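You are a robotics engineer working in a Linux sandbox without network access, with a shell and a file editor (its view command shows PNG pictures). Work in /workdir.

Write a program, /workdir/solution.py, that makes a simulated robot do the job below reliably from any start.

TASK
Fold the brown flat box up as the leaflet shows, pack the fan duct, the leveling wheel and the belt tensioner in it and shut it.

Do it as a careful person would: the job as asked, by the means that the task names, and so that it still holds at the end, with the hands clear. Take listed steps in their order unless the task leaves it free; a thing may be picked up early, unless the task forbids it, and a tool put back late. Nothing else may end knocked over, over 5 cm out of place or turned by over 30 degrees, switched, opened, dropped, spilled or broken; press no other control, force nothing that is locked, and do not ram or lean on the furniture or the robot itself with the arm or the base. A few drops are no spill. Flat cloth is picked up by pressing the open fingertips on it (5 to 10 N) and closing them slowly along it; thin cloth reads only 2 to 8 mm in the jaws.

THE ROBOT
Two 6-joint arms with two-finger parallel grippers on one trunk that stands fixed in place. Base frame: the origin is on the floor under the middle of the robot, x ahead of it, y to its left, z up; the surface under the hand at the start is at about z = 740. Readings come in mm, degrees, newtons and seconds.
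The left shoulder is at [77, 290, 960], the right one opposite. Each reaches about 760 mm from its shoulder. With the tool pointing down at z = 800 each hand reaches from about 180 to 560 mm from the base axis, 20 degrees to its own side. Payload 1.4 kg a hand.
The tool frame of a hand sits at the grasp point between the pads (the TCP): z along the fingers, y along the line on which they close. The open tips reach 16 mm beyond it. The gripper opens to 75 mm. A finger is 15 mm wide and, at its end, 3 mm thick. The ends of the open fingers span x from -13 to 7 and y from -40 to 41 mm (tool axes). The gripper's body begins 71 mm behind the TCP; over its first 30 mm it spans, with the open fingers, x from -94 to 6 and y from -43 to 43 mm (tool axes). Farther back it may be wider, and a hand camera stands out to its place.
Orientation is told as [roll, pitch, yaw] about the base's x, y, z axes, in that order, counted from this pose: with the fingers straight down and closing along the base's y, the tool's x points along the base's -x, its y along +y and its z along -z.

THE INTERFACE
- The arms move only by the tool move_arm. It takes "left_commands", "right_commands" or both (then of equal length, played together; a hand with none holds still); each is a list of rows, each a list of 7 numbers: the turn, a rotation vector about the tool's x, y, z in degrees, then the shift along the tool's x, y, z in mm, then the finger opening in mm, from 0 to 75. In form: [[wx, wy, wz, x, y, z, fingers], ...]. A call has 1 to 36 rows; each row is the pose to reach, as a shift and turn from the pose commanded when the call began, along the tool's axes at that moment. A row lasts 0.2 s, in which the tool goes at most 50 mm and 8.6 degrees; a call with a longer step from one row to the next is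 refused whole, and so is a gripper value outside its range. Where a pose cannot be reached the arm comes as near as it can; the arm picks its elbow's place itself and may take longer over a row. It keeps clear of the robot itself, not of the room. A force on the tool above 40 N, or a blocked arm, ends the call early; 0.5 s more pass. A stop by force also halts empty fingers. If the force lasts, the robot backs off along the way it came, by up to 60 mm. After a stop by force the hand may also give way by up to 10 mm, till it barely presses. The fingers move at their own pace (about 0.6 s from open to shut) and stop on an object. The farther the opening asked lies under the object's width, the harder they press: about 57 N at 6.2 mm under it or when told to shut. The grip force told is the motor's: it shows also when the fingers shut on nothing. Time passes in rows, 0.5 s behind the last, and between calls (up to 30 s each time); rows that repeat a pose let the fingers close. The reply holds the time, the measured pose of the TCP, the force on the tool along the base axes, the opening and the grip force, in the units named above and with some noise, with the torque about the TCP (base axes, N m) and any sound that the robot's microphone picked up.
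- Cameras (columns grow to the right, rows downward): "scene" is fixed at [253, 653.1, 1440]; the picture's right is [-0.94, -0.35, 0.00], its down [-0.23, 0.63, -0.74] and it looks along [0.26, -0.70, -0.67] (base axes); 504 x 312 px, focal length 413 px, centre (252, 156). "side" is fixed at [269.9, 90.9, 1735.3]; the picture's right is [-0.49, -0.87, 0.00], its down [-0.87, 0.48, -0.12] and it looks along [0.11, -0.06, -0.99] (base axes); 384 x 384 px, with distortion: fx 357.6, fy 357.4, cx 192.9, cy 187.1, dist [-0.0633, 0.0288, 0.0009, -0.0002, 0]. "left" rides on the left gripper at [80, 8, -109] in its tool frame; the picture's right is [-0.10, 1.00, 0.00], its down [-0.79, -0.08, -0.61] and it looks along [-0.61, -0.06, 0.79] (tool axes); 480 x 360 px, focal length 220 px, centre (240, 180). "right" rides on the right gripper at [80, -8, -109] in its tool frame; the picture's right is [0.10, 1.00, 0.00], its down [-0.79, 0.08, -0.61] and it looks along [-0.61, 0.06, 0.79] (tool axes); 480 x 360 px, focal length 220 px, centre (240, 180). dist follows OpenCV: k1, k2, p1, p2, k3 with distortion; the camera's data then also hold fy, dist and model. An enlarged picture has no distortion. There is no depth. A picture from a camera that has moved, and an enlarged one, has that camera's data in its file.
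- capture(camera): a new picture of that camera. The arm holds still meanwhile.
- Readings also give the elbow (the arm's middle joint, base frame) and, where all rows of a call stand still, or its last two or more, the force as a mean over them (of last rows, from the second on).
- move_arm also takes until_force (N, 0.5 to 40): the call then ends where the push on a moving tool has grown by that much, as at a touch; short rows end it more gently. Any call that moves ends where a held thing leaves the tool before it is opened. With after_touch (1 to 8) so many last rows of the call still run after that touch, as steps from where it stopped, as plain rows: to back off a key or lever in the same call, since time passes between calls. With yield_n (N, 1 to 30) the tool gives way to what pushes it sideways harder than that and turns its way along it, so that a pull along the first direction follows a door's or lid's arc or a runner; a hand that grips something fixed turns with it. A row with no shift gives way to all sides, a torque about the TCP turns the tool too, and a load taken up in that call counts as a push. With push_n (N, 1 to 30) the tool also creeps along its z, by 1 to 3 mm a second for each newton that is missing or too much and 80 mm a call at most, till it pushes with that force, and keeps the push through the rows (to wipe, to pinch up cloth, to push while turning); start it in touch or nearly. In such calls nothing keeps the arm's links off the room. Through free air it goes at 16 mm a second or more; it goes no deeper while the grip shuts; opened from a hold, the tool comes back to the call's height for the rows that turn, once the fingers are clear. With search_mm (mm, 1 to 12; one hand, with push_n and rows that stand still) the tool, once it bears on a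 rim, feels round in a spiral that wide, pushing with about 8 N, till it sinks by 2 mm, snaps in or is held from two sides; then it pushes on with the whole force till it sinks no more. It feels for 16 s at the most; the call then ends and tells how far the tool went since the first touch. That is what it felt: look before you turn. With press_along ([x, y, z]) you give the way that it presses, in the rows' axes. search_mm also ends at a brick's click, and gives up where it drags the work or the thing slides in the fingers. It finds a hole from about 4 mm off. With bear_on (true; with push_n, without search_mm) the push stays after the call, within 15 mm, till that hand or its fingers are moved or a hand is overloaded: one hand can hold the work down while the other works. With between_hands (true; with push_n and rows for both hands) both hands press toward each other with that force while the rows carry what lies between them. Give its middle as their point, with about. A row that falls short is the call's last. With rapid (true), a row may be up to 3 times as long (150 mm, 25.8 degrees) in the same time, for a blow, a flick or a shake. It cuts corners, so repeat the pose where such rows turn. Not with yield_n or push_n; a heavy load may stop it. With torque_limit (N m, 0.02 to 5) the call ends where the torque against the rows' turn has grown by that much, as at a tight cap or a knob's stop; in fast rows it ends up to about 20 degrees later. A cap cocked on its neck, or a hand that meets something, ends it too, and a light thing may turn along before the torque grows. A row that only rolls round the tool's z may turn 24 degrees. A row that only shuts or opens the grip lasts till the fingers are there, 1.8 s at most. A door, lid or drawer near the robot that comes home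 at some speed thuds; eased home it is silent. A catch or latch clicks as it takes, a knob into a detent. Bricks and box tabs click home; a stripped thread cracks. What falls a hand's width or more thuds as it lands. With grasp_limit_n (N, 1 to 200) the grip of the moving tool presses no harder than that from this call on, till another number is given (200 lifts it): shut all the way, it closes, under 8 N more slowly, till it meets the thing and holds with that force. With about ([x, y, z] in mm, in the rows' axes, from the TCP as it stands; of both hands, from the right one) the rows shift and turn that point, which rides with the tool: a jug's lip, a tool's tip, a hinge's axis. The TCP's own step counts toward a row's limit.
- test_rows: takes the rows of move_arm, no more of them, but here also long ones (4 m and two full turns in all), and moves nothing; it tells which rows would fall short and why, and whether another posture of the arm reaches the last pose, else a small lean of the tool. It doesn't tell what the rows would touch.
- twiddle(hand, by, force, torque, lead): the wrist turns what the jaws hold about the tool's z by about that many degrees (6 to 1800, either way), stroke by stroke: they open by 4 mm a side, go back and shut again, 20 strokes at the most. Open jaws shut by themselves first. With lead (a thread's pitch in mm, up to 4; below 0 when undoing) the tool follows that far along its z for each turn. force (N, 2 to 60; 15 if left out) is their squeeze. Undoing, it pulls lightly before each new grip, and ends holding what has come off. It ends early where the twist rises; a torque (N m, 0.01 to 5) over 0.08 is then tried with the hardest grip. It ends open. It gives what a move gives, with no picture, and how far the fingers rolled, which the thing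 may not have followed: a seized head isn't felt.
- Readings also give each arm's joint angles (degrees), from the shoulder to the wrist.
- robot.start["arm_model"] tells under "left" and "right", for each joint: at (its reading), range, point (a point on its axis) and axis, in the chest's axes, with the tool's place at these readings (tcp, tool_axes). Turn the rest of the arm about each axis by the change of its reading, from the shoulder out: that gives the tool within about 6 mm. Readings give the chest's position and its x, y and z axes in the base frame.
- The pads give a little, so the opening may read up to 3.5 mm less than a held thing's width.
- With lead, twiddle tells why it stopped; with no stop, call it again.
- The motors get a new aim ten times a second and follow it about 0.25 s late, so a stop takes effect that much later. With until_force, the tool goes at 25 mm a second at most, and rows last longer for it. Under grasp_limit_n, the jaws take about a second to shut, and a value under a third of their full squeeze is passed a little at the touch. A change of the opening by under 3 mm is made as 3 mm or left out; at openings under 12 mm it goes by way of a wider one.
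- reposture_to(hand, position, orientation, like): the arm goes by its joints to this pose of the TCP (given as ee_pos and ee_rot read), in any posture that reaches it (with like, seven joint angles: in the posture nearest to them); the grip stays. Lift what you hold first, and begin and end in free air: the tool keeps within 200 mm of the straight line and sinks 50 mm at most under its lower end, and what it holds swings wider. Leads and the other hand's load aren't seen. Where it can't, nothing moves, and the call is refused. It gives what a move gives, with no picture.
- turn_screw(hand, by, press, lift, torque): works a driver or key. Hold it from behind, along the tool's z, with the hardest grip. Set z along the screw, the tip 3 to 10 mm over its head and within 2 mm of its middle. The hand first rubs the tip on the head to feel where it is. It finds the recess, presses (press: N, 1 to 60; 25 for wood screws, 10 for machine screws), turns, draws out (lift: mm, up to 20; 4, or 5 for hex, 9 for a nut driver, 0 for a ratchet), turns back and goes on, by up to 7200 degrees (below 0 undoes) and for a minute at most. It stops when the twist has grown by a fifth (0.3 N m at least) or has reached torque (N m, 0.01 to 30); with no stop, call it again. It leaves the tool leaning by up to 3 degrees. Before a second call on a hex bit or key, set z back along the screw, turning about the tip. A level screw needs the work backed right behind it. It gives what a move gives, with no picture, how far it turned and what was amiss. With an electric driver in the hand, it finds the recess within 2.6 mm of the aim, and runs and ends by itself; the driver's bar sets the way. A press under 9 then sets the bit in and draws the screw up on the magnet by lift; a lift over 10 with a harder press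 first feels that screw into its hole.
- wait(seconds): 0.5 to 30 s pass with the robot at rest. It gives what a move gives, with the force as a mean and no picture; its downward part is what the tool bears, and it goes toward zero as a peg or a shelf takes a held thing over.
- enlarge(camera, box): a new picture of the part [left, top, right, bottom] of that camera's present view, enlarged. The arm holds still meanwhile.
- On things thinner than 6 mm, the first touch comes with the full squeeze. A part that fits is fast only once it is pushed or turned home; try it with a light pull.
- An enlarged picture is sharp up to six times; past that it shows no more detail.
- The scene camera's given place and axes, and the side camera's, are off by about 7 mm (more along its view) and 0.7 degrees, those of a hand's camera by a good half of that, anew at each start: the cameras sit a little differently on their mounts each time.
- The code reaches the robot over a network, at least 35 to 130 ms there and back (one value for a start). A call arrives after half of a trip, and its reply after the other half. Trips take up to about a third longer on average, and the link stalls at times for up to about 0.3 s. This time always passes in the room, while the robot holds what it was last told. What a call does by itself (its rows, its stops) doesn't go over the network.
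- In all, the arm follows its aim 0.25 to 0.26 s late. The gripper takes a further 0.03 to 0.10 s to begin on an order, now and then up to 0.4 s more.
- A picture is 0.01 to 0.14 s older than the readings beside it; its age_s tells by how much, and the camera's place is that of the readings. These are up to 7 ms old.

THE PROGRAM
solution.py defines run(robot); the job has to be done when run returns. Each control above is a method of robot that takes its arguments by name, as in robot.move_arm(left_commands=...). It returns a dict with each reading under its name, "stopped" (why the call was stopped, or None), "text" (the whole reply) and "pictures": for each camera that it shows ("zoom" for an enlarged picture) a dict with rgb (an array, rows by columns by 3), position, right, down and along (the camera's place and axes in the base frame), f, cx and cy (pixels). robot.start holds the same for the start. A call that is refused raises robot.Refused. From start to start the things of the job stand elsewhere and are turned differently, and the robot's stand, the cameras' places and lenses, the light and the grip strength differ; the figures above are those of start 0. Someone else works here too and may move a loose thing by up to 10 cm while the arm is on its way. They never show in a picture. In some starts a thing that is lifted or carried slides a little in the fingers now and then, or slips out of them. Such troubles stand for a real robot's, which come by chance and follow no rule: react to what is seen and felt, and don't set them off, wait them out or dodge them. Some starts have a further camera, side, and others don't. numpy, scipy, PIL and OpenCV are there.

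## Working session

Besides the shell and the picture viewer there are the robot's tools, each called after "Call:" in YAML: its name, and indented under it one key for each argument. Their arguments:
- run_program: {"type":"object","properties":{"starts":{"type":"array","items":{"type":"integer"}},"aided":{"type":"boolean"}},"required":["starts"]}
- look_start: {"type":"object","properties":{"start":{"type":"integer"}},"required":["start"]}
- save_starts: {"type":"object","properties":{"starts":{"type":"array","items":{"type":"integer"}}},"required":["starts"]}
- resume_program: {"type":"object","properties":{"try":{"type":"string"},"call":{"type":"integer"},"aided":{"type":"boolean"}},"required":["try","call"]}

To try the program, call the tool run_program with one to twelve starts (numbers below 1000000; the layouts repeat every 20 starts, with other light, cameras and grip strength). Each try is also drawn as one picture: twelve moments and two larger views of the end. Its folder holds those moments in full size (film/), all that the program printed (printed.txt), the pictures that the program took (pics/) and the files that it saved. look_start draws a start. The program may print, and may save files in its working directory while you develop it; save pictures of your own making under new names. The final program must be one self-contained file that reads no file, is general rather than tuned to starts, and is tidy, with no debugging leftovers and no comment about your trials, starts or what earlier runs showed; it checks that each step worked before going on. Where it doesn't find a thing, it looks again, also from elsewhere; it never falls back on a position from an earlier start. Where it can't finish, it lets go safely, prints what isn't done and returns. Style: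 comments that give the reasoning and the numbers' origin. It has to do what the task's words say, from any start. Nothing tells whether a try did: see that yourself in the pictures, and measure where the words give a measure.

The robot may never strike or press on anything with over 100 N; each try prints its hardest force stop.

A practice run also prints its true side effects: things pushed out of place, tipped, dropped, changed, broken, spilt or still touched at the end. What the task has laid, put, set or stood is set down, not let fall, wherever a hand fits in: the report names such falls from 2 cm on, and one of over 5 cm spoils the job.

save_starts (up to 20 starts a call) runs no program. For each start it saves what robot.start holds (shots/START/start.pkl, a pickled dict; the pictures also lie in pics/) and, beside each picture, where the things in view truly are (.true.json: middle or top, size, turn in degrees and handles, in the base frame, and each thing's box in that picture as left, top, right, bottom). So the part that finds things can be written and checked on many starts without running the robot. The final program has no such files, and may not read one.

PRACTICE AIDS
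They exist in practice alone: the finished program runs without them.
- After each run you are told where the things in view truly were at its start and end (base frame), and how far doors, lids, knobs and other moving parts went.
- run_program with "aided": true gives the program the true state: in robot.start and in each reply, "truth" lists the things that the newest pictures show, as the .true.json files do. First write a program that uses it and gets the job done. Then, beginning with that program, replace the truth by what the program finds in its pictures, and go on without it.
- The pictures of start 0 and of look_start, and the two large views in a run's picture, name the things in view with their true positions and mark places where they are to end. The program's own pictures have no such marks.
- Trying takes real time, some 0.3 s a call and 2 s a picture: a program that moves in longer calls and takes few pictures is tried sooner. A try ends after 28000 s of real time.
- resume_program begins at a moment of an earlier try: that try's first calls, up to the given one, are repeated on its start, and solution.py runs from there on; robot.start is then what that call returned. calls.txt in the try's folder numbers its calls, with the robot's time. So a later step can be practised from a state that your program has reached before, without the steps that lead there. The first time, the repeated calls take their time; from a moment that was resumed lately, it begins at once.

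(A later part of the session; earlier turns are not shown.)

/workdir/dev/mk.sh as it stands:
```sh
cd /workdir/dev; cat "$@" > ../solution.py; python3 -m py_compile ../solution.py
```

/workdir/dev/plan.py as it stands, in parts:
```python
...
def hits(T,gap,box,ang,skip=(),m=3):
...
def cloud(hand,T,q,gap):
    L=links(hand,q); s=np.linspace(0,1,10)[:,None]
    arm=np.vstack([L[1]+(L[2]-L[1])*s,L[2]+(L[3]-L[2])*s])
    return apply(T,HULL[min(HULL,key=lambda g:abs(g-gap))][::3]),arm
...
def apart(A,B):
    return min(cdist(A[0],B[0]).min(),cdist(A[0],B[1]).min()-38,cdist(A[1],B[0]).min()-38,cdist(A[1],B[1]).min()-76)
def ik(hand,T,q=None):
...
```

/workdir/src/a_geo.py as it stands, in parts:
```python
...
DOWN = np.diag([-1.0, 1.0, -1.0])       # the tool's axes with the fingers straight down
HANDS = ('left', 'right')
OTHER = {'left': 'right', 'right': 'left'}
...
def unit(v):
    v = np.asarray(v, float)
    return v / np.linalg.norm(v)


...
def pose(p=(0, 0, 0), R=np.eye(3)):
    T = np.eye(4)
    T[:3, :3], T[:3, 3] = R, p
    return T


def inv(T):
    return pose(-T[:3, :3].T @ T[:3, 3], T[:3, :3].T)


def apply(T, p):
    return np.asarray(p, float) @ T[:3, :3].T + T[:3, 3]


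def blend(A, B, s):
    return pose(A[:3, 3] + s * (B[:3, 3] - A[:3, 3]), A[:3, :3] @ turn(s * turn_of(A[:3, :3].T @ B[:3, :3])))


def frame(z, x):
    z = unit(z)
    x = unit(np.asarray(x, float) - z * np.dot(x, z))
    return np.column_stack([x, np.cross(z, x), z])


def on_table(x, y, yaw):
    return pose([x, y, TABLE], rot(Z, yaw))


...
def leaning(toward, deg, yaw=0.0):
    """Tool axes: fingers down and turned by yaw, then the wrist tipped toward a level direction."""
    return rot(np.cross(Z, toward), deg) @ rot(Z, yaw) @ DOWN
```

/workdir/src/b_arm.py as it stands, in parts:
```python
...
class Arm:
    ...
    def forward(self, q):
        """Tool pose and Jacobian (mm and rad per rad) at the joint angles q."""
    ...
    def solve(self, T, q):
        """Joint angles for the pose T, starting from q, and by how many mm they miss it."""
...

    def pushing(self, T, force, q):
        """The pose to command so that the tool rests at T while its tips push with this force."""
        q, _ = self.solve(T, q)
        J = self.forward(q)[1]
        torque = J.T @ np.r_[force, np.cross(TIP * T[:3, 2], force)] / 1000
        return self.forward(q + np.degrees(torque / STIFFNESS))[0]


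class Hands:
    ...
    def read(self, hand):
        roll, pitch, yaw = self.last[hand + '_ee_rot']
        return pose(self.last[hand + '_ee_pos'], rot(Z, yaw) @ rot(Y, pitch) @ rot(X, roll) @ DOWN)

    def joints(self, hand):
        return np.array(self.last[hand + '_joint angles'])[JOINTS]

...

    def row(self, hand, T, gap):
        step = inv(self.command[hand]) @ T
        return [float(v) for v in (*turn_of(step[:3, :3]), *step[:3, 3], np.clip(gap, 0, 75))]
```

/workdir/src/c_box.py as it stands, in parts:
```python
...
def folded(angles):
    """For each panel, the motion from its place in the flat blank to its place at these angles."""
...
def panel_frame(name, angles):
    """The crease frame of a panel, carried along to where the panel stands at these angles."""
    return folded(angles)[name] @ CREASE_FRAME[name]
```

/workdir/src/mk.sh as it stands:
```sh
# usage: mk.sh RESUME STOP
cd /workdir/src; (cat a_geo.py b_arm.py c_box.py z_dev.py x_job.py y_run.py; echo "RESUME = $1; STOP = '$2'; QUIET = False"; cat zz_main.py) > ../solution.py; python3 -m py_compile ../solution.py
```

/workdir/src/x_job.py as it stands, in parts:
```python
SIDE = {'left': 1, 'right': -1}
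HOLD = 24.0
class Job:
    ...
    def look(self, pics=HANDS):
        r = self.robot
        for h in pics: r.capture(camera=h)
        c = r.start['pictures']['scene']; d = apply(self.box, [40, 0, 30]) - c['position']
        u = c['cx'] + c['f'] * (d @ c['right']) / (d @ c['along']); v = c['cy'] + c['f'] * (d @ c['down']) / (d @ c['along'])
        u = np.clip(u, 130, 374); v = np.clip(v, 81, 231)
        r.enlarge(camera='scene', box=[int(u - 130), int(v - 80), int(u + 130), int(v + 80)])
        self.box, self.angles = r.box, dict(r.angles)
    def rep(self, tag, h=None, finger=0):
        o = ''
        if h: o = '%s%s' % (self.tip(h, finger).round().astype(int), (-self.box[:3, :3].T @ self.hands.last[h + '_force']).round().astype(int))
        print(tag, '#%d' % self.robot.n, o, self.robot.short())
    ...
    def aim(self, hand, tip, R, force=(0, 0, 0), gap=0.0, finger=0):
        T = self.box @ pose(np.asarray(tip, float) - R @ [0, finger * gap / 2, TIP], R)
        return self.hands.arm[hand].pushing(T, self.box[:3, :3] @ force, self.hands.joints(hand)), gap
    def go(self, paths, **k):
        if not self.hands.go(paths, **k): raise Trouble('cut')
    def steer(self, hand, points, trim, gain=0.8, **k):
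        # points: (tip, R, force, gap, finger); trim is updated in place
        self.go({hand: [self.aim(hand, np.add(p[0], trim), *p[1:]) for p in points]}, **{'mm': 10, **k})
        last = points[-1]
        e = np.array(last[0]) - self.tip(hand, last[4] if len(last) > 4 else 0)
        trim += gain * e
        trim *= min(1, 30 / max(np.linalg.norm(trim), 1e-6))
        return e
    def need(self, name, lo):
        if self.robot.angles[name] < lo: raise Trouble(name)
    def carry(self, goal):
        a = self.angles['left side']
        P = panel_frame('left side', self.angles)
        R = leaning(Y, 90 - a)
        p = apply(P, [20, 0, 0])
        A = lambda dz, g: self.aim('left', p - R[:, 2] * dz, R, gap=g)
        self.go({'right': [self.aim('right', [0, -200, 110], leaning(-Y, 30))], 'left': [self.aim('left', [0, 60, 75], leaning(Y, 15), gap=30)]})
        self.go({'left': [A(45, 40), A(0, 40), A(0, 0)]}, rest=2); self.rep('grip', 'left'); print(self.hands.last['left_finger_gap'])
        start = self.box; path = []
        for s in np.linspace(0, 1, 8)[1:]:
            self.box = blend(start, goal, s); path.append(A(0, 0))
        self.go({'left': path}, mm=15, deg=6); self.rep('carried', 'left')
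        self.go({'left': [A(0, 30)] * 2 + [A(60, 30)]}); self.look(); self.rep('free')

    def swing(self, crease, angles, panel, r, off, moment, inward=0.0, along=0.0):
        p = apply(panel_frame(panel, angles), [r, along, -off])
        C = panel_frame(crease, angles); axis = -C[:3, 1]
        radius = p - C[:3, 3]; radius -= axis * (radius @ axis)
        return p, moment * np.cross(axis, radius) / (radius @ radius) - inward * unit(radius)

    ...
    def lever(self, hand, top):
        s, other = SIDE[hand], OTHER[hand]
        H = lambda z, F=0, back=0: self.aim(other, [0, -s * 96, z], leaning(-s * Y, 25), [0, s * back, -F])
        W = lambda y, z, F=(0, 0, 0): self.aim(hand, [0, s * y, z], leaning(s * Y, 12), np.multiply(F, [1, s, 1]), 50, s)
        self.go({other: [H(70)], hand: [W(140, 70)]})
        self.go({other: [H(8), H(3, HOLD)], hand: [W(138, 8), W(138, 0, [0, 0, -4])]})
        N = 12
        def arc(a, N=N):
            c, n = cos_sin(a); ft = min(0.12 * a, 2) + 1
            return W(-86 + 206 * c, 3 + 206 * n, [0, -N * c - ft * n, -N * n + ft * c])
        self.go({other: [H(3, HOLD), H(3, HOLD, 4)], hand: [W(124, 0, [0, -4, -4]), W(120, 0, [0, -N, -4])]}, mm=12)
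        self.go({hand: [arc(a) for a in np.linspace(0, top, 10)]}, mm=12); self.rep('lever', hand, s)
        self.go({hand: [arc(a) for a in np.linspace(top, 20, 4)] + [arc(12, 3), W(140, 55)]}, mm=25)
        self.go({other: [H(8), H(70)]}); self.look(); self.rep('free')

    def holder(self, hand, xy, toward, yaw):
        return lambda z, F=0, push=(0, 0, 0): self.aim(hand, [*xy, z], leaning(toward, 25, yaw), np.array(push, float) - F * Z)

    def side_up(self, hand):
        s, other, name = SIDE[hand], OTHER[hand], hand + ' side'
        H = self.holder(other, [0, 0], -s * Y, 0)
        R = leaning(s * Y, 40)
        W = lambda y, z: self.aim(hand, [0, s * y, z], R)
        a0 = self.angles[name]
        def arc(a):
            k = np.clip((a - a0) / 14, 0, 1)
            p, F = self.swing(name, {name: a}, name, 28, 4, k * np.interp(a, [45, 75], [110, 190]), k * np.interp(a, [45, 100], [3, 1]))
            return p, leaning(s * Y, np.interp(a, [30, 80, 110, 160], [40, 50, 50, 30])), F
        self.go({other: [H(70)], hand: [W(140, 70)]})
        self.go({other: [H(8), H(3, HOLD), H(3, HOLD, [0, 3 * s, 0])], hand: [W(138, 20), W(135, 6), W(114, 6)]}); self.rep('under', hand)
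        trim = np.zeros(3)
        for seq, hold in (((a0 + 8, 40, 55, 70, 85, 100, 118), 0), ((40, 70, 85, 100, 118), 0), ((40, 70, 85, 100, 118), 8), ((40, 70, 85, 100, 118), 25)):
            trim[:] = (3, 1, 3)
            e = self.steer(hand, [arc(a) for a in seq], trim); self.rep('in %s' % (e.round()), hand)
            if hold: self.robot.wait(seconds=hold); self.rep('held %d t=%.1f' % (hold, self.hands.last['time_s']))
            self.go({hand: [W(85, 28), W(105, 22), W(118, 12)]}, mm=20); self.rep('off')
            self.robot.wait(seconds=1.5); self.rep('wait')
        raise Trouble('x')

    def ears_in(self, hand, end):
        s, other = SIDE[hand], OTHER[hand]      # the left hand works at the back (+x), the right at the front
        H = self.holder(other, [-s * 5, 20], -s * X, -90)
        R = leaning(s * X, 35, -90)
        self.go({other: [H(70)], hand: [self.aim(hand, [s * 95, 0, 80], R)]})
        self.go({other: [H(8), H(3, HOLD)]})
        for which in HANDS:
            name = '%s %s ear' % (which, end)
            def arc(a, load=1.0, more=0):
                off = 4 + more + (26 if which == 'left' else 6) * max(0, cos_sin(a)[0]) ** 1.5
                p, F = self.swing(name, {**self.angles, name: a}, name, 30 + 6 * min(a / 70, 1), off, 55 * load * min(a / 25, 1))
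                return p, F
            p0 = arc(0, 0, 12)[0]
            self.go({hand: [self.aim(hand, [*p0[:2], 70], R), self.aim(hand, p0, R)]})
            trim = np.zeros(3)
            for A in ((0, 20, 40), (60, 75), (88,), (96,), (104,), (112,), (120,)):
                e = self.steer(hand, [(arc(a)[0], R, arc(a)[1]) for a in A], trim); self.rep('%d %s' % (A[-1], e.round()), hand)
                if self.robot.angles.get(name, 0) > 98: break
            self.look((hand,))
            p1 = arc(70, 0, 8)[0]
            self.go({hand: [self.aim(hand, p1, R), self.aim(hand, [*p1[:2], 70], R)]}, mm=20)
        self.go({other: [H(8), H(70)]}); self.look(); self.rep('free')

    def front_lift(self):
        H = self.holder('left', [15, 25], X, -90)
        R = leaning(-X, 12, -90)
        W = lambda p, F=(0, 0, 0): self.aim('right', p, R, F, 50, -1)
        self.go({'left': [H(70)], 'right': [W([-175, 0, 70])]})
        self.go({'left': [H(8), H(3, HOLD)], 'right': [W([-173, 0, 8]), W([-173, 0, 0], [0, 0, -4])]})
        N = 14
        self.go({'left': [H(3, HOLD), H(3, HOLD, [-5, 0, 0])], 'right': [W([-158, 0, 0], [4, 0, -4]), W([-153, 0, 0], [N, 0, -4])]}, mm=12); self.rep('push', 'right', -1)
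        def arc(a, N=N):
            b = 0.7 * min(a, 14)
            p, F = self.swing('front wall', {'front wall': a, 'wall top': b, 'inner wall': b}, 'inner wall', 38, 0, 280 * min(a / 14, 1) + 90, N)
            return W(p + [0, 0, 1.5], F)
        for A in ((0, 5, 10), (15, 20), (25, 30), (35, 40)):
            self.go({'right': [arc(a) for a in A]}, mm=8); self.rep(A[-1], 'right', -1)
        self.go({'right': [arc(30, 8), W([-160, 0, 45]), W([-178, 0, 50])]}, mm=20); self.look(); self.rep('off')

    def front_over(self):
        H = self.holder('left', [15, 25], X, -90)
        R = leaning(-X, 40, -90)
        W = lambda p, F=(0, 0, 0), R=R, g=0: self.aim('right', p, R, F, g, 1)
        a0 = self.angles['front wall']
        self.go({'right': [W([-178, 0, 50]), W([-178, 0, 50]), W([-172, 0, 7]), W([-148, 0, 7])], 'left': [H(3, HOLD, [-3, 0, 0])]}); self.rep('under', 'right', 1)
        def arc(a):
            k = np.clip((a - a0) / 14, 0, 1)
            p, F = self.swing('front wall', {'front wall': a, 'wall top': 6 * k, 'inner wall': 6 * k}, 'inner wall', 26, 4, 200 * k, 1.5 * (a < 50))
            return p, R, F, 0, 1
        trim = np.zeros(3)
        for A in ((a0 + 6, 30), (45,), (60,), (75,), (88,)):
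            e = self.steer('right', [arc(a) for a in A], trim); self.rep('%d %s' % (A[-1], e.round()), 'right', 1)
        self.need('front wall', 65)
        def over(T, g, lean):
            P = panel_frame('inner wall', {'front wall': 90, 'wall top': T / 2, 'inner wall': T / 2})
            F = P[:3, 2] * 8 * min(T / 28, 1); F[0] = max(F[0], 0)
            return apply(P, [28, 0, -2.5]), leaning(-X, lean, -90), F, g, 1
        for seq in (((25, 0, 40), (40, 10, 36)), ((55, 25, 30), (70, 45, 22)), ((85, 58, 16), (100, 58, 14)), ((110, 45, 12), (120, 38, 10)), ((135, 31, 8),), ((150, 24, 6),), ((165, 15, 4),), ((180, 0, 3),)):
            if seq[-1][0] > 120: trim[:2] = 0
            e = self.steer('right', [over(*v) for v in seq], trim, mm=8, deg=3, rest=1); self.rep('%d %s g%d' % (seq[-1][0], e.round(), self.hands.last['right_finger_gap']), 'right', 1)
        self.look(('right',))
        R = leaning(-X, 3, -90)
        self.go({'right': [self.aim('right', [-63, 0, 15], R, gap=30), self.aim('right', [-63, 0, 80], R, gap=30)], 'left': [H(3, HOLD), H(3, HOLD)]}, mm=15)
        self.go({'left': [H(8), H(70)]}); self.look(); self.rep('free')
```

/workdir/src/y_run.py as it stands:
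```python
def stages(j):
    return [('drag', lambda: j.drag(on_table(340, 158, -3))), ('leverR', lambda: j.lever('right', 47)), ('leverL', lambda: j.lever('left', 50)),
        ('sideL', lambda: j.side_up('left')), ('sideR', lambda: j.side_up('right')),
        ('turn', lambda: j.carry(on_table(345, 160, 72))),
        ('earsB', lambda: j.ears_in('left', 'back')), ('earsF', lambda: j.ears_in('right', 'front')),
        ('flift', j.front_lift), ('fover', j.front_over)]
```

```bash
cat > /workdir/dev/s2.py <<'E'
exec(open('/workdir/dev/plan.py').read())
def grip(tip,w,flip):
    w=unit([*w,0]); return pose(np.array([*tip,1.5])+w*16,frame(-w,flip*np.cross(Z,w)))
def check(tag,hand,seq,gap=3,holder=None,skip=()):
    q=None; out=''; mm=99; rr=0; dd=999; H=set()
    for box,ang,T in seq:
        q1,e,m,reach=ik(hand,T,q); q=q1 if e<1 else None
        h=hits(T,gap,box,ang,skip=skip,m=1); H|=set(h)
        out+='x' if e>1 else 'c' if h else '#'; mm=min(mm,m); rr=max(rr,reach)
        if holder is not None: dd=min(dd,apart(cloud(hand,T,q1,gap),holder))
    print('  %-22s %s margin %.0f reach %.0f apart %.0f %s'%(tag,out,mm,rr,dd,H or ''))
def hold(hand,box,ang,xy,toward,lean,yaw):
    R=leaning(unit([*toward,0]),lean,yaw); T=box@pose(np.array([*xy,3])-R@[0,0,16],R)
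    q,e,m,reach=ik(hand,T); print('  holder',xy,'err %.0f margin %.0f reach %.0f'%(e,m,reach),hits(T,0,box,ang,skip=('bottom','front wall','inner wall','wall top') if ang.get('front wall',0)<10 else ('bottom',)))
    return cloud(hand,T,q,0)
def tw(box,ang,name,G,angles):
    return [(box,{**ang,name:a},box@folded({**ang,name:a})[name]@G) for a in angles]
if __name__=='__main__':
  for cx,cy,th in ((335,170,80),(315,255,80)):
    print(cx,cy,th); box=on_table(cx,cy,th); ang={'left side':82,'right side':82}
    for s,side in ((1,'left'),(-1,'right')):
      for e,end in ((1,'back'),(-1,'front')):
        name='%s %s ear'%(side,end)
        Hd=hold('right',box,ang,(-135,-s*50 if e<0 else 0),(-1,0),35,-90)
        for flip in (1,-1):
            check(name+' %d'%flip,'left',tw(box,ang,name,grip((e*92,s*107),(0,s),flip),range(0,151,15)),holder=Hd,skip=(name,))
E
cd /workdir; python3 dev/s2.py; python3 - <<'E'
import json,glob,numpy as np
for i in range(20):
    T={}
    for f in glob.glob(f'/workdir/shots/{i}/pics/*.true.json'):
        for t in json.load(open(f))['things']: T[t['name']]=t
    w=T['leveling wheel']; a=np.radians(w['yaw']+90); c=np.array(w['centre'][:2])
    u=np.array([np.cos(a),np.sin(a)]); v=np.array([-u[1],u[0]])
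    print(i,(c-130*u+65*v).round(),(c+130*u+65*v).round(),end=' | ')
E
```

```text
335 170 80
  holder (-135, 0) err 0 margin 53 reach 303 []
  left back ear 1        ########### margin 20 reach 236 apart 114 
  left back ear -1       ###xxxxxxxx margin 0 reach 167 apart 119 {'left side'}
  holder (-135, -50) err 0 margin 64 reach 340 []
  left front ear 1       xxxxxxxxccc margin 0 reach 216 apart 14 {'left side'}
  left front ear -1      ########### margin 30 reach 285 apart 4 
  holder (-135, 0) err 0 margin 53 reach 303 []
  right back ear 1       ###cccccccc margin 33 reach 414 apart 107 {'right side'}
  right back ear -1      ###xxxxxxx# margin 0 reach 402 apart 94 
  holder (-135, 50) err 0 margin 44 reach 270 []
  right front ear 1      ####xxxxxxx margin 0 reach 451 apart 3 
  right front ear -1     #####cccccc margin 11 reach 437 apart 6 {'right side'}
315 255 80
  holder (-135, 0) err 0 margin 53 reach 345 []
  left back ear 1        ########### margin 19 reach 215 apart 114 
  left back ear -1       #xxxxxxxxcc margin 0 reach 144 apart 119 {'left side'}
  holder (-135, -50) err 0 margin 58 reach 374 []
  left front ear 1       #xxxxxxxxcc margin 0 reach 144 apart 14 {'left side'}
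  left front ear -1      ########### margin 19 reach 216 apart 4 
  holder (-135, 0) err 0 margin 53 reach 345 []
  right back ear 1       ###cccccccc margin 21 reach 384 apart 107 {'right side'}
  right back ear -1      ####xxxxxxx margin 0 reach 388 apart 94 
  holder (-135, 50) err 0 margin 47 reach 321 []
  right front ear 1      ####xxxxxxx margin 0 reach 388 apart 3 
  right front ear -1     #####cccccc margin 21 reach 384 apart 6 {'right side'}
0 [ 273. -107.] [529. -61.] | 1 [329. -23.] [ 570. -120.] | 2 [387. -29.] [626.  73.] | 3 [282. -66.] [541. -89.] | 4 [352. -86.] [612. -82.] | 5 [297. -29.] [549. -92.] | 6 [271. -72.] [527. -26.] | 7 [370. -77.] [628. -50.] | 8 [398. -42.] [658. -51.] | 9 [ 314. -189.] [551. -84.] | 10 [ 392. -106.] [ 648. -152.] | 11 [316.  53.] [575.  71.] | 12 [ 343. -103.] [ 601. -139.] | 13 [338. -29.] [ 584. -114.] | 14 [ 279. -119.] [ 538. -137.] | 15 [314. -20.] [ 557. -113.] | 16 [309. -30.] [560.  37.] | 17 [427. -21.] [ 668. -118.] | 18 [336.  33.] [596.  29.] | 19 [312. -35.] [571. -58.] | 
```

```bash
cd /workdir/src; python3 - <<'E'
s=open('b_arm.py').read()
s=s.replace('''    def pushing(self''','''    def posture(self, T):
        """Elbow-up joint angles for the pose T, and by how many mm they miss it."""
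        wrist = apply(inv(self.chest) @ T, [-44, 0, -200]) - self.points[0]
        heading = -np.degrees(np.arctan2(wrist[1], wrist[0]))
        return min((self.solve(T, np.array([heading, 20, 88, 70, 90, roll])) for roll in (0, 80, -80)),
                   key=lambda found: round(found[1]))

    def pushing(self''')
s=s.replace('''    def row(self''','''    def way_to(self, hand, T, gap):
        """A free way to the pose T. It is even in the joints, so the wrist never winds the wrong way round."""
        arm, start = self.arm[hand], self.command[hand]
        first, last = arm.solve(start, self.joints(hand))[0], arm.posture(T)[0]
        path = []
        for s in np.linspace(0, 1, 7)[1:-1]:
            step = arm.forward(first + s * (last - first))[0]
            step[2, 3] = max(step[2, 3], start[2, 3] + s * (T[2, 3] - start[2, 3]))
            path.append((step, self.gap[hand] + s * (gap - self.gap[hand])))
        return path + [(T, gap)]

    def row(self''')
open('b_arm.py','w').write(s)

s=open('x_job.py').read()
a=s.index("    def carry(self, goal):"); b=s.index("    def swing(")
s=s[:a]+'''    def travel(self, **goals):
        self.go({h: self.hands.way_to(h, *g) for h, g in goals.items()}, mm=45, deg=8)
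    def park(self, hand):
        return pose([300, SIDE[hand] * 230 + 130, 930], DOWN), 30.0
    def carry(self, goal):
        a = self.angles['left side']
        P = panel_frame('left side', self.angles)
        R = leaning(Y, 90 - a)
        p = apply(P, [24, 0, 0])
        A = lambda dz, g: self.aim('left', p - R[:, 2] * dz, R, gap=g)
        self.travel(right=self.park('right'), left=A(55, 40))
        self.go({'left': [A(0, 40), A(0, 0)]}, rest=2); self.rep('grip', 'left')
        start = self.box; path = []
        for s in np.linspace(0, 1, 8)[1:]:
            self.box = blend(start, goal, s); path.append(A(0, 0))
        self.go({'left': path}, mm=20, deg=6); self.rep('carried', 'left')
        self.go({'left': [A(0, 30)] * 2 + [A(70, 30)]}); self.look(); self.rep('free')

'''+s[b:]
a=s.index("        trim = np.zeros(3)\n        for seq, hold"); b=s.index("    def front_lift")
s=s[:a]+'''        trim = np.zeros(3)
        for A in ((a0 + 8, 40, 55, 70), (85, 100, 115), (130, 145), (158,)):
            e = self.steer(hand, [arc(a) for a in A], trim); self.rep('%d %s %s' % (A[-1], e.round(), trim.round()), hand)
        self.robot.wait(seconds=3)
        self.go({hand: [W(70, 30), W(90, 40), W(115, 45), W(115, 70)], other: [H(3, HOLD)] * 4}, mm=25)
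        self.go({other: [H(8), H(70)]}); self.look(); self.rep('free'); self.need(name, 70)

    def ears_in(self, hand, end):
        s, other = SIDE[hand], OTHER[hand]      # the left hand works at the back (+x), the right at the front
        H = self.holder(other, [-s * 25, 15], -s * X, -90)
        R = leaning(s * X, 25, -90)
        self.travel(**{other: H(70), hand: self.aim(hand, [s * 100, -125, 75], R)})
        self.go({other: [H(8), H(3, 14)]})
        depth = np.linspace(0, 22, 5)
        finger = np.array([[x, y * (2.3 + 0.17 * d), -d] for d in depth for x in (7, -5 - 1.1 * d) for y in (1, -1)]) @ R.T
        for which in HANDS[::-1]:
            name = '%s %s ear' % (which, end)
            def arc(a, load=1.0, clear=0):
                p, F = self.swing(name, {**self.angles, name: a}, name, 34, 1.5 + clear, 50 * load * min(a / 30, 1))
                lead = finger @ panel_frame(name, {**self.angles, name: a})[:3, 2]
                weight = np.exp(lead / 2.0)
                tip = p - (weight @ finger / weight.sum()) * [1, 1, 0]
                tip[2] = p[2] - 2
                return tip, R, F
            p0 = arc(0, 0, 14)[0]
            self.go({hand: [self.aim(hand, [*p0[:2], 70], R), self.aim(hand, p0, R)]})
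            trim = np.zeros(3)
            for A in ((0, 20, 40, 60), (80, 100, 120), (135, 148)):
                e = self.steer(hand, [arc(a) for a in A], trim, mm=14); self.rep('%d %s' % (A[-1], e.round()), hand)
            self.robot.wait(seconds=2.5)
            self.look((hand,)); self.rep('held')
            p1 = arc(140, 0, 10)[0]
            self.go({hand: [self.aim(hand, p1, R), self.aim(hand, [*p1[:2], 70], R)]}, mm=25)
        self.go({other: [H(8), H(70)]}); self.look(); self.rep('free')

'''+s[b:]
s=s.replace("H = self.holder('left', [15, 25], X, -90)","H = self.holder('left', [28, 20], X, -90)")
s=s.replace("self.go({'left': [H(70)], 'right': [W([-175, 0, 70])]})","self.travel(left=H(70), right=W([-175, 0, 70]))")
open('x_job.py','w').write(s)
s=open('y_run.py').read()
s=s.replace("on_table(345, 160, 72)","on_table(335, 170, 80)")
open('y_run.py','w').write(s)
E
sh mk.sh "('016_start0','sideL')" fover
```

```text
(no output)
```

Call:
resume_program:
  try: "016_start0"
  call: 22
  aided: true

```text
start 0: the program ran to its end; ended at 68 s after 24 calls; force stops 0; side effects: none; picture: runs/021_start0/film.png
truly, at the start (base frame, mm): brown flat box middle [347.0, 92.0, 741.0], turned -83.0 degrees; fan duct middle [334.0, -163.0, 753.0], turned -74.0 degrees; brown flat box inside top [349.0, 92.0, 743.0], turned -83.0 degrees; leveling wheel middle [412.0, -148.0, 753.0], turned -80.0 degrees; belt tensioner middle [491.0, -134.0, 753.0], turned -88.0 degrees; spares tray middle [412.0, -148.0, 744.0], turned -80.0 degrees; brown flat box left side middle [335.0, 195.0, 741.0], turned to 0.0 degrees (shut 90.0, open 0.0); brown flat box front wall middle [260.0, 82.0, 741.0], turned to -0.0 degrees (shut 90.0, open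 0.0); brown flat box left front ear middle [245.0, 184.0, 741.0], turned to -0.0 degrees (shut 90.0, open 0.0); brown flat box wall top middle [235.0, 79.0, 741.0], turned to -0.0 degrees (shut 90.0, open 0.0); brown flat box inner wall middle [211.0, 76.0, 741.0], turned to 0.0 degrees (shut 90.0, open 0.0); brown flat box left back ear middle [422.0, 205.0, 741.0], turned to 0.0 degrees (shut 90.0, open 0.0); brown flat box back wall middle [435.0, 103.0, 741.0], turned to -0.0 degrees (shut 90.0, open 0.0); brown flat box right side middle [360.0, -10.0, 741.0], turned to 0.0 degrees (shut 90.0, open 0.0); brown flat box right front ear middle [270.0, -21.0, 741.0], turned to -0.0 degrees (shut 90.0, open 0.0); brown flat box right back ear middle [447.0, 1.0, 741.0], turned to 0.0 degrees (shut 90.0, open 0.0)
truly, at the end (base frame, mm): brown flat box middle [345.0, 128.0, 741.0], turned -87.0 degrees; fan duct middle [334.0, -163.0, 753.0], turned -74.0 degrees; brown flat box inside top [347.0, 128.0, 743.0], turned -87.0 degrees; leveling wheel middle [412.0, -148.0, 753.0], turned -80.0 degrees; belt tensioner middle [491.0, -134.0, 753.0], turned -88.0 degrees; brown flat box right side middle [351.0, 32.0, 757.0], turned to 46.6 degrees (shut 90.0, open 0.0); brown flat box left side middle [340.0, 214.0, 763.0], turned to 78.1 degrees (shut 90.0, open 0.0); brown flat box right back ear middle [438.0, 38.0, 757.0], turned to 1.0 degrees (shut 90.0, open 0.0); brown flat box right front ear middle [261.0, 27.0, 757.0], turned to 0.2 degrees (shut 90.0, open 0.0); brown flat box back wall middle [433.0, 133.0, 742.0], turned to 0.0 degrees (shut 90.0, open 0.0); brown flat box front wall middle [257.0, 123.0, 742.0], turned to 0.2 degrees (shut 90.0, open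 0.0); brown flat box left back ear middle [428.0, 220.0, 762.0], turned to -0.8 degrees (shut 90.0, open 0.0); brown flat box left front ear middle [250.0, 209.0, 762.0], turned to -0.8 degrees (shut 90.0, open 0.0); brown flat box wall top middle [232.0, 122.0, 742.0], turned to 0.0 degrees (shut 90.0, open 0.0); brown flat box inner wall middle [208.0, 120.0, 742.0], turned to 0.0 degrees (shut 90.0, open 0.0); spares tray middle [412.0, -148.0, 744.0], turned -80.0 degrees
truly, parts that move: brown flat box left side turns from 90 (shut) to 0 (open) degrees: 0 at the start, 0 to 137 on the way, 78.1 at the end; brown flat box front wall turns from 90 (shut) to 0 (open) degrees: -0 at the start, -0 to 1 on the way, 0.2 at the end; brown flat box left front ear turns from 90 (shut) to 0 (open) degrees: -0 at the start, -5.5 to 0.6 on the way, -0.8 at the end; brown flat box wall top turns from 90 (shut) to 0 (open) degrees: -0 at the start, -0 to -0 on the way, 0 at the end; brown flat box inner wall turns from 90 (shut) to 0 (open) degrees: 0 at the start, 0 to 0 on the way, 0 at the end; brown flat box left back ear turns from 90 (shut) to 0 (open) degrees: 0 at the start, -5.5 to 0.6 on the way, -0.8 at the end; brown flat box back wall turns from 90 (shut) to 0 (open) degrees: -0 at the start, -0 to 0.2 on the way, 0 at the end; brown flat box right side turns from 90 (shut) to 0 (open) degrees: 0 at the start, 0 to 85.2 on the way, 46.6 at the end
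== sideL call 22 t 34.1
under #24 [  0 117   4][-3 -3  1] box 345 128 3 t0 LS 26 RS 15
70 [2. 2. 1.] [1. 1. 1.] #25 [-2 93 25][ 3 -2 -2] box 345 128 3 t0 LS 72 RS 15
115 [ 1. -0.  3.] [2. 1. 3.] #26 [-1 74 25][-2 -3 -2] box 345 128 3 t0 LS 108 RS 15
145 [-1.  1. -0.] [1. 2. 3.] #27 [ 1 60 21][-3 -4  0] box 345 128 3 t0 LS 134 RS 15
158 [-1. -2. -4.] [0. 0. 0.] #28 [ 1 59 19][-1 -4 -8] box 345 128 3 t0 LS 137 RS 15 LFE -4 LBE -4
free #34  box 345 128 3 t0 LS 78 RS 15
== sideR call 34 t 51.1
under #36 [   0 -119    6][ 4  4 -2] box 345 128 3 t0 LS 78 RS 14
70 [-0. -0. -4.] [-0. -0. -3.] #37 [  0 -95  30][-1  5  1] box 345 128 3 t0 LS 78 RS 62
115 [ 2. 11. 16.] [ 1.  9. 10.] #38 [ -2 -85  12][-2  6 -1] box 345 128 3 t0 LS 78 RS 61
145 [ 3. 19. 15.] [ 3. 22. 20.] #39 [ -3 -80   6][ 3  9 -4] box 345 128 3 t0 LS 78 RS 77
158 [ 3. 22. 10.] [ 4. 24. 17.] #40 [ -3 -79   5][ 3 11 -5] box 345 128 3 t0 LS 78 RS 85
free #46  box 345 128 3 t0 LS 78 RS 47
TROUBLE right side box 345 128 3 t0 LS 78 RS 47
```

```bash
cd /workdir/src; python3 - <<'E'
s=open('x_job.py').read()
a=s.index("    def side_up("); b=s.index("    def ears_in")
s=s[:a]+'''    def bearing(self, crease, angles, panel, edge, r, R, moment):
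        P = panel_frame(panel, angles)
        out, _, inward = -R[:, 2] @ P[:3, :3]
        slope = np.clip(inward / max(out, 0.1) + 0.17, 0, 1)
        contact = np.interp(slope, [0, 0.2], [r, edge])
        F = self.swing(crease, angles, panel, contact, 0, moment)[1]
        F -= P[:3, 0] * np.linalg.norm(F) * slope * 0.6
        tip = apply(P, [r, 0, -4 - (edge - r) * slope])
        tip[2] = max(tip[2], 6)
        return tip, R, F

    def side_up(self, hand):
        s, other, name = SIDE[hand], OTHER[hand], hand + ' side'
        H = self.holder(other, [0, -s * 15], -s * Y, 0)
        R = leaning(s * Y, 40)
        W = lambda y, z: self.aim(hand, [0, s * y, z], R)
        a0 = self.angles[name]
        def arc(a):
            k = np.clip((a - a0) / 14, 0, 1)
            return self.bearing(name, {name: a}, name, 43.5, np.interp(a, [70, 110], [27, 31]), leaning(s * Y, np.interp(a, [30, 70, 105, 140], [40, 12, 12, 30])), k * np.interp(a, [35, 75], [130, 210]))
        self.go({other: [H(70)], hand: [W(140, 70)]})
        self.go({other: [H(8), H(3, HOLD), H(3, HOLD, [0, 3 * s, 0])], hand: [W(138, 20), W(135, 6), W(114, 6)]}); self.rep('under', hand)
        trim = np.zeros(3)
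        for A in ((a0 + 8, 40, 55, 70), (85, 100), (112, 124), (136, 148), (156,)):
            e = self.steer(hand, [arc(a) for a in A], trim); self.rep('%d %s %s' % (A[-1], e.round(), trim.round()), hand)
        self.robot.wait(seconds=3)
        self.go({hand: [W(70, 30), W(90, 40), W(115, 45), W(115, 70)], other: [H(3, HOLD)] * 4}, mm=25)
        self.go({other: [H(8), H(70)]}); self.look(); self.rep('free'); self.need(name, 70)

'''+s[b:]
a=s.index("        def arc(a):\n            k = np.clip((a - a0) / 14, 0, 1)\n            p, F = self.swing('front wall'"); b=s.index("        def over(T")
s=s[:a]+'''        def arc(a):
            k = np.clip((a - a0) / 14, 0, 1)
            return *self.bearing('front wall', {'front wall': a, 'wall top': 8 * k, 'inner wall': 8 * k}, 'inner wall', 42, 26, leaning(-X, np.interp(a, [30, 70], [40, 20]), -90), 230 * k), 0, 1
        trim = np.zeros(3)
        for A in ((a0 + 6, 30), (45, 60), (75, 88)):
            e = self.steer('right', [arc(a) for a in A], trim); self.rep('%d %s' % (A[-1], e.round()), 'right', 1)
        self.need('front wall', 65)
'''+s[b:]
s=s.replace("((25, 0, 40), (40, 10, 36)), ((55, 25, 30), (70, 45, 22))","((25, 0, 20), (40, 10, 20)), ((55, 25, 20), (70, 45, 18))")
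open('x_job.py','w').write(s)
E
sh mk.sh "('021_start0','sideR')" fover
```

```text
(no output)
```

Call:
resume_program:
  try: "021_start0"
  call: 34
  aided: true

```text
start 0: the program ran to its end; ended at 55 s after 2 calls; force stops 1, the hardest at 40 N; side effects: none; picture: runs/022_start0/film.png
truly, at the start (base frame, mm): brown flat box middle [347.0, 92.0, 741.0], turned -83.0 degrees; fan duct middle [334.0, -163.0, 753.0], turned -74.0 degrees; brown flat box inside top [349.0, 92.0, 743.0], turned -83.0 degrees; leveling wheel middle [412.0, -148.0, 753.0], turned -80.0 degrees; belt tensioner middle [491.0, -134.0, 753.0], turned -88.0 degrees; spares tray middle [412.0, -148.0, 744.0], turned -80.0 degrees; brown flat box left side middle [335.0, 195.0, 741.0], turned to 0.0 degrees (shut 90.0, open 0.0); brown flat box front wall middle [260.0, 82.0, 741.0], turned to -0.0 degrees (shut 90.0, open 0.0); brown flat box left front ear middle [245.0, 184.0, 741.0], turned to -0.0 degrees (shut 90.0, open 0.0); brown flat box wall top middle [235.0, 79.0, 741.0], turned to -0.0 degrees (shut 90.0, open 0.0); brown flat box inner wall middle [211.0, 76.0, 741.0], turned to 0.0 degrees (shut 90.0, open 0.0); brown flat box left back ear middle [422.0, 205.0, 741.0], turned to 0.0 degrees (shut 90.0, open 0.0); brown flat box back wall middle [435.0, 103.0, 741.0], turned to -0.0 degrees (shut 90.0, open 0.0); brown flat box right side middle [360.0, -10.0, 741.0], turned to 0.0 degrees (shut 90.0, open 0.0); brown flat box right front ear middle [270.0, -21.0, 741.0], turned to -0.0 degrees (shut 90.0, open 0.0); brown flat box right back ear middle [447.0, 1.0, 741.0], turned to 0.0 degrees (shut 90.0, open 0.0)
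truly, at the end (base frame, mm): brown flat box middle [345.0, 128.0, 742.0], turned -87.0 degrees; fan duct middle [334.0, -163.0, 753.0], turned -74.0 degrees; brown flat box inside top [347.0, 128.0, 743.0], turned -87.0 degrees; leveling wheel middle [412.0, -148.0, 753.0], turned -80.0 degrees; belt tensioner middle [491.0, -134.0, 753.0], turned -88.0 degrees; brown flat box right side middle [351.0, 26.0, 747.0], turned to 14.7 degrees (shut 90.0, open 0.0); brown flat box left side middle [340.0, 214.0, 763.0], turned to 78.1 degrees (shut 90.0, open 0.0); brown flat box front wall middle [257.0, 123.0, 742.0], turned to 0.3 degrees (shut 90.0, open 0.0); brown flat box right back ear middle [439.0, 31.0, 747.0], turned to 1.0 degrees (shut 90.0, open 0.0); brown flat box back wall middle [433.0, 133.0, 742.0], turned to 0.0 degrees (shut 90.0, open 0.0); brown flat box right front ear middle [261.0, 20.0, 747.0], turned to 0.2 degrees (shut 90.0, open 0.0); brown flat box left back ear middle [428.0, 219.0, 762.0], turned to -0.8 degrees (shut 90.0, open 0.0); brown flat box left front ear middle [250.0, 209.0, 762.0], turned to -0.8 degrees (shut 90.0, open 0.0); brown flat box wall top middle [232.0, 121.0, 742.0], turned to 0.0 degrees (shut 90.0, open 0.0); brown flat box inner wall middle [208.0, 120.0, 742.0], turned to 0.0 degrees (shut 90.0, open 0.0); spares tray middle [412.0, -148.0, 744.0], turned -80.0 degrees
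truly, parts that move: brown flat box left side turns from 90 (shut) to 0 (open) degrees: 0 at the start, 0 to 137 on the way, 78.1 at the end; brown flat box front wall turns from 90 (shut) to 0 (open) degrees: -0 at the start, -0 to 1 on the way, 0.3 at the end; brown flat box left front ear turns from 90 (shut) to 0 (open) degrees: -0 at the start, -5.5 to 0.6 on the way, -0.8 at the end; brown flat box wall top turns from 90 (shut) to 0 (open) degrees: -0 at the start, -0 to -0 on the way, 0 at the end; brown flat box inner wall turns from 90 (shut) to 0 (open) degrees: 0 at the start, 0 to 0 on the way, 0 at the end; brown flat box left back ear turns from 90 (shut) to 0 (open) degrees: 0 at the start, -5.5 to 0.6 on the way, -0.8 at the end; brown flat box back wall turns from 90 (shut) to 0 (open) degrees: -0 at the start, -0 to 0.2 on the way, 0 at the end; brown flat box right side turns from 90 (shut) to 0 (open) degrees: 0 at the start, 0 to 14.7 on the way, 14.7 at the end
== sideR call 34 t 51.1
  move cut short: stopped in row 7 (right hand): the force on the tool passed its limit at 40 N (the readings are from after the stop); the commanded pose is now the measured one
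TROUBLE cut box 345 128 3 t0 LS 78 RS 15
```

```bash
cd /workdir/src; python3 - <<'E'
s=open('x_job.py').read()
s=s.replace("self.go({hand: [arc(a) for a in np.linspace(0, top, 10)]}, mm=12); self.rep('lever', hand, s)","self.go({hand: [arc(a) for a in np.linspace(0, top, 10)]}, mm=12); self.robot.wait(seconds=3); self.rep('lever', hand, s)")
s=s.replace("        R = leaning(s * Y, 40)\n        W = lambda y, z: self.aim(hand, [0, s * y, z], R)","        R = leaning(s * Y, 33)\n        W = lambda y, z: self.aim(hand, [0, s * y, z], R)")
s=s.replace("[40, 12, 12, 30]","[33, 12, 12, 30]").replace("tip[2] = max(tip[2], 6)","tip[2] = max(tip[2], 10)")
s=s.replace("[W(138, 20), W(135, 6), W(114, 6)]","[W(138, 24), W(135, 10), W(114, 10)]")
s=s.replace("        R = leaning(-X, 40, -90)\n","        R = leaning(-X, 33, -90)\n").replace("W([-172, 0, 7]), W([-148, 0, 7])","W([-172, 0, 10]), W([-148, 0, 10])").replace("np.interp(a, [30, 70], [40, 20])","np.interp(a, [30, 70], [33, 20])")
s=s.replace("        self.go({'right': [arc(30, 8), W([-160","        self.robot.wait(seconds=2)\n        self.go({'right': [arc(30, 8), W([-160")
open('x_job.py','w').write(s)
E
sh mk.sh "('016_start0','leverR')" fover
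```

```text
(no output)
```

Call:
resume_program:
  try: "016_start0"
  call: 4
  aided: true

```text
start 0: the program ran to its end; ended at 146 s after 99 calls; force stops 1, the hardest at 40 N; side effects: none; picture: runs/023_start0/film.png
truly, at the start (base frame, mm): brown flat box middle [347.0, 92.0, 741.0], turned -83.0 degrees; fan duct middle [334.0, -163.0, 753.0], turned -74.0 degrees; brown flat box inside top [349.0, 92.0, 743.0], turned -83.0 degrees; leveling wheel middle [412.0, -148.0, 753.0], turned -80.0 degrees; belt tensioner middle [491.0, -134.0, 753.0], turned -88.0 degrees; spares tray middle [412.0, -148.0, 744.0], turned -80.0 degrees; brown flat box left side middle [335.0, 195.0, 741.0], turned to 0.0 degrees (shut 90.0, open 0.0); brown flat box front wall middle [260.0, 82.0, 741.0], turned to -0.0 degrees (shut 90.0, open 0.0); brown flat box left front ear middle [245.0, 184.0, 741.0], turned to -0.0 degrees (shut 90.0, open 0.0); brown flat box wall top middle [235.0, 79.0, 741.0], turned to -0.0 degrees (shut 90.0, open 0.0); brown flat box inner wall middle [211.0, 76.0, 741.0], turned to 0.0 degrees (shut 90.0, open 0.0); brown flat box left back ear middle [422.0, 205.0, 741.0], turned to 0.0 degrees (shut 90.0, open 0.0); brown flat box back wall middle [435.0, 103.0, 741.0], turned to -0.0 degrees (shut 90.0, open 0.0); brown flat box right side middle [360.0, -10.0, 741.0], turned to 0.0 degrees (shut 90.0, open 0.0); brown flat box right front ear middle [270.0, -21.0, 741.0], turned to -0.0 degrees (shut 90.0, open 0.0); brown flat box right back ear middle [447.0, 1.0, 741.0], turned to 0.0 degrees (shut 90.0, open 0.0)
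truly, at the end (base frame, mm): brown flat box middle [344.0, 158.0, 741.0], turned -10.0 degrees; fan duct middle [334.0, -163.0, 753.0], turned -74.0 degrees; brown flat box inside top [344.0, 160.0, 743.0], turned -10.0 degrees; leveling wheel middle [412.0, -148.0, 753.0], turned -80.0 degrees; belt tensioner middle [491.0, -134.0, 753.0], turned -88.0 degrees; brown flat box inner wall middle [321.0, 22.0, 742.0], turned to -0.0 degrees (shut 90.0, open 0.0); brown flat box wall top middle [325.0, 46.0, 742.0], turned to 0.0 degrees (shut 90.0, open 0.0); brown flat box back wall middle [359.0, 245.0, 742.0], turned to 0.0 degrees (shut 90.0, open 0.0); brown flat box front wall middle [329.0, 71.0, 742.0], turned to 0.3 degrees (shut 90.0, open 0.0); brown flat box left side middle [257.0, 173.0, 762.0], turned to 70.3 degrees (shut 90.0, open 0.0); brown flat box left back ear middle [276.0, 258.0, 763.0], turned to 10.5 degrees (shut 90.0, open 0.0); brown flat box right back ear middle [417.0, 216.0, 767.0], turned to 74.7 degrees (shut 90.0, open 0.0); brown flat box right front ear middle [391.0, 82.0, 767.0], turned to 82.1 degrees (shut 90.0, open 0.0); brown flat box left front ear middle [270.0, 103.0, 771.0], turned to 81.7 degrees (shut 90.0, open 0.0); brown flat box right side middle [428.0, 144.0, 763.0], turned to 80.0 degrees (shut 90.0, open 0.0); brown flat box lid middle [373.0, 327.0, 742.0], turned to -0.1 degrees (shut 90.0, open 0.0)
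truly, parts that move: brown flat box left side turns from 90 (shut) to 0 (open) degrees: 0 at the start, -0.1 to 137.7 on the way, 70.3 at the end; brown flat box front wall turns from 90 (shut) to 0 (open) degrees: -0 at the start, -0 to 2.9 on the way, 0.3 at the end; brown flat box left front ear turns from 90 (shut) to 0 (open) degrees: -0 at the start, -6.9 to 144.7 on the way, 81.7 at the end; brown flat box wall top turns from 90 (shut) to 0 (open) degrees: -0 at the start, -0 to -0 on the way, 0 at the end; brown flat box inner wall turns from 90 (shut) to 0 (open) degrees: 0 at the start, 0 to 0 on the way, -0 at the end; brown flat box left back ear turns from 90 (shut) to 0 (open) degrees: 0 at the start, -6.9 to 26.8 on the way, 10.5 at the end; brown flat box back wall turns from 90 (shut) to 0 (open) degrees: -0 at the start, -7.5 to 14.8 on the way, 0 at the end; brown flat box right side turns from 90 (shut) to 0 (open) degrees: 0 at the start, -0.1 to 141.2 on the way, 80 at the end
 -107   29][-3  4  0] box 345 128 3 t0 LS 79 RS 50
100 [  1. -18.  -4.] [ 2. -8. -7.] #41 [ -1 -63  36][ 2  6 -2] box 345 128 3 t0 LS 79 RS 120
124 [  0. -11.  -1.] [  2. -17.  -8.] #42 [  0 -56  31][-1  1 -2] box 345 128 3 t0 LS 79 RS 135
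148 [-1.  0. -6.] [  2. -16. -13.] #43 [  1 -58  28][ 1  1 -9] box 345 128 3 t0 LS 79 RS 137 RFE -6 RBE -6
156 [-0.  1. -8.] [  2. -15. -20.] #44 [  0 -56  26][  2   2 -12] box 345 128 3 t0 LS 79 RS 141 RFE -13 RBE -12
free #50  box 345 128 3 t0 LS 79 RS 82
== turn call 50 t 77.3
grip #52 [ 0 85 26][1 1 0] box 348 129 5 t0 LS 78 RS 82
carried #53 [-6 79 31][-1 -1 -8] box 342 169 81 t0 LS 80 RS 82
free #57  box 342 169 81 t0 LS 79 RS 82
== earsB call 57 t 86.9
60 [1. 1. 2.] #61 [ 81 -64  24][-2  5  2] box 342 169 81 t0 LS 79 RS 89 RBE 54
120 [ 0.  5. -2.] #62 [ 45 -36  28][-2  3  1] box 342 169 81 t0 LS 79 RS 84 RBE 115
148 [-1.  2. -3.] #63 [ 32 -40  27][-1 -2 -1] box 342 169 81 t0 LS 79 RS 84 RBE 133
held #66  box 342 169 81 t0 LS 79 RS 84 RBE 133
60 [-4. -2. -1.] #69 [83 86 28][-4 -4 -1] box 342 169 81 t0 LS 95 RS 82 LBE 26
120 [-27. -26.  -2.] #70 [76 75 29][-15  -2  -8] box 343 165 81 t2 LS 107 RS 82 BW -7 LID 5 LBE 27
148 [-29. -12.  -4.] #71 [64 72 29][-18  -2 -16] box 344 156 81 t2 LS 108 RS 82 BW -8 LID 6 LBE 27
held #74  box 344 155 81 t2 LS 108 RS 82 BW -7 LID 6 LBE 27
free #79  box 344 156 81 t0 LS 79 RS 82 LBE 10 RBE 75
== earsF call 79 t 115.8
60 [-1.  0.  3.] #83 [-81 -63  23][-3  5  2] box 344 156 81 t0 LS 79 RS 86 RFE 56 LBE 10 RBE 75
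120 [-1.  6. -5.] #84 [-44 -37  31][ 4 -2 -1] box 344 156 81 t0 LS 79 RS 83 RFE 120 LBE 10 RBE 75
148 [-0.  5. -5.] #85 [-30 -42  29][ 4 -3 -1] box 344 156 81 t0 LS 79 RS 86 RFE 145 LBE 10 RBE 75
held #88  box 344 156 81 t0 LS 79 RS 86 RFE 145 LBE 10 RBE 75
60 [ 1.  2. -1.] #91 [-79  82  28][ 6 -3 -1] box 344 156 81 t0 LS 92 RS 80 LFE 45 RFE 82 LBE 10 RBE 75
120 [ 23. -26.  -2.] #92 [-71  75  29][  9  -5 -10] box 344 156 81 t0 LS 92 RS 80 LFE 71 RFE 82 LBE 10 RBE 75
148 [-9.  6.  7.] #93 [-26  54  19][ 3  0 -1] box 344 157 80 t0 LS 79 RS 80 LFE 144 RFE 82 LBE 10 RBE 75
held #96  box 344 157 80 t0 LS 77 RS 80 LFE 145 RFE 82 LBE 10 RBE 75
free #101  box 344 157 80 t0 LS 70 RS 80 LFE 82 RFE 82 LBE 10 RBE 75
== flift call 101 t 142.7
  move cut short: stopped in row 5 (left hand): the force on the tool passed its limit at 40 N (the readings are from after the stop); the commanded pose is now the measured one
TROUBLE cut box 344 158 80 t0 LS 70 RS 80 LFE 82 RFE 82 LBE 10 RBE 75
```

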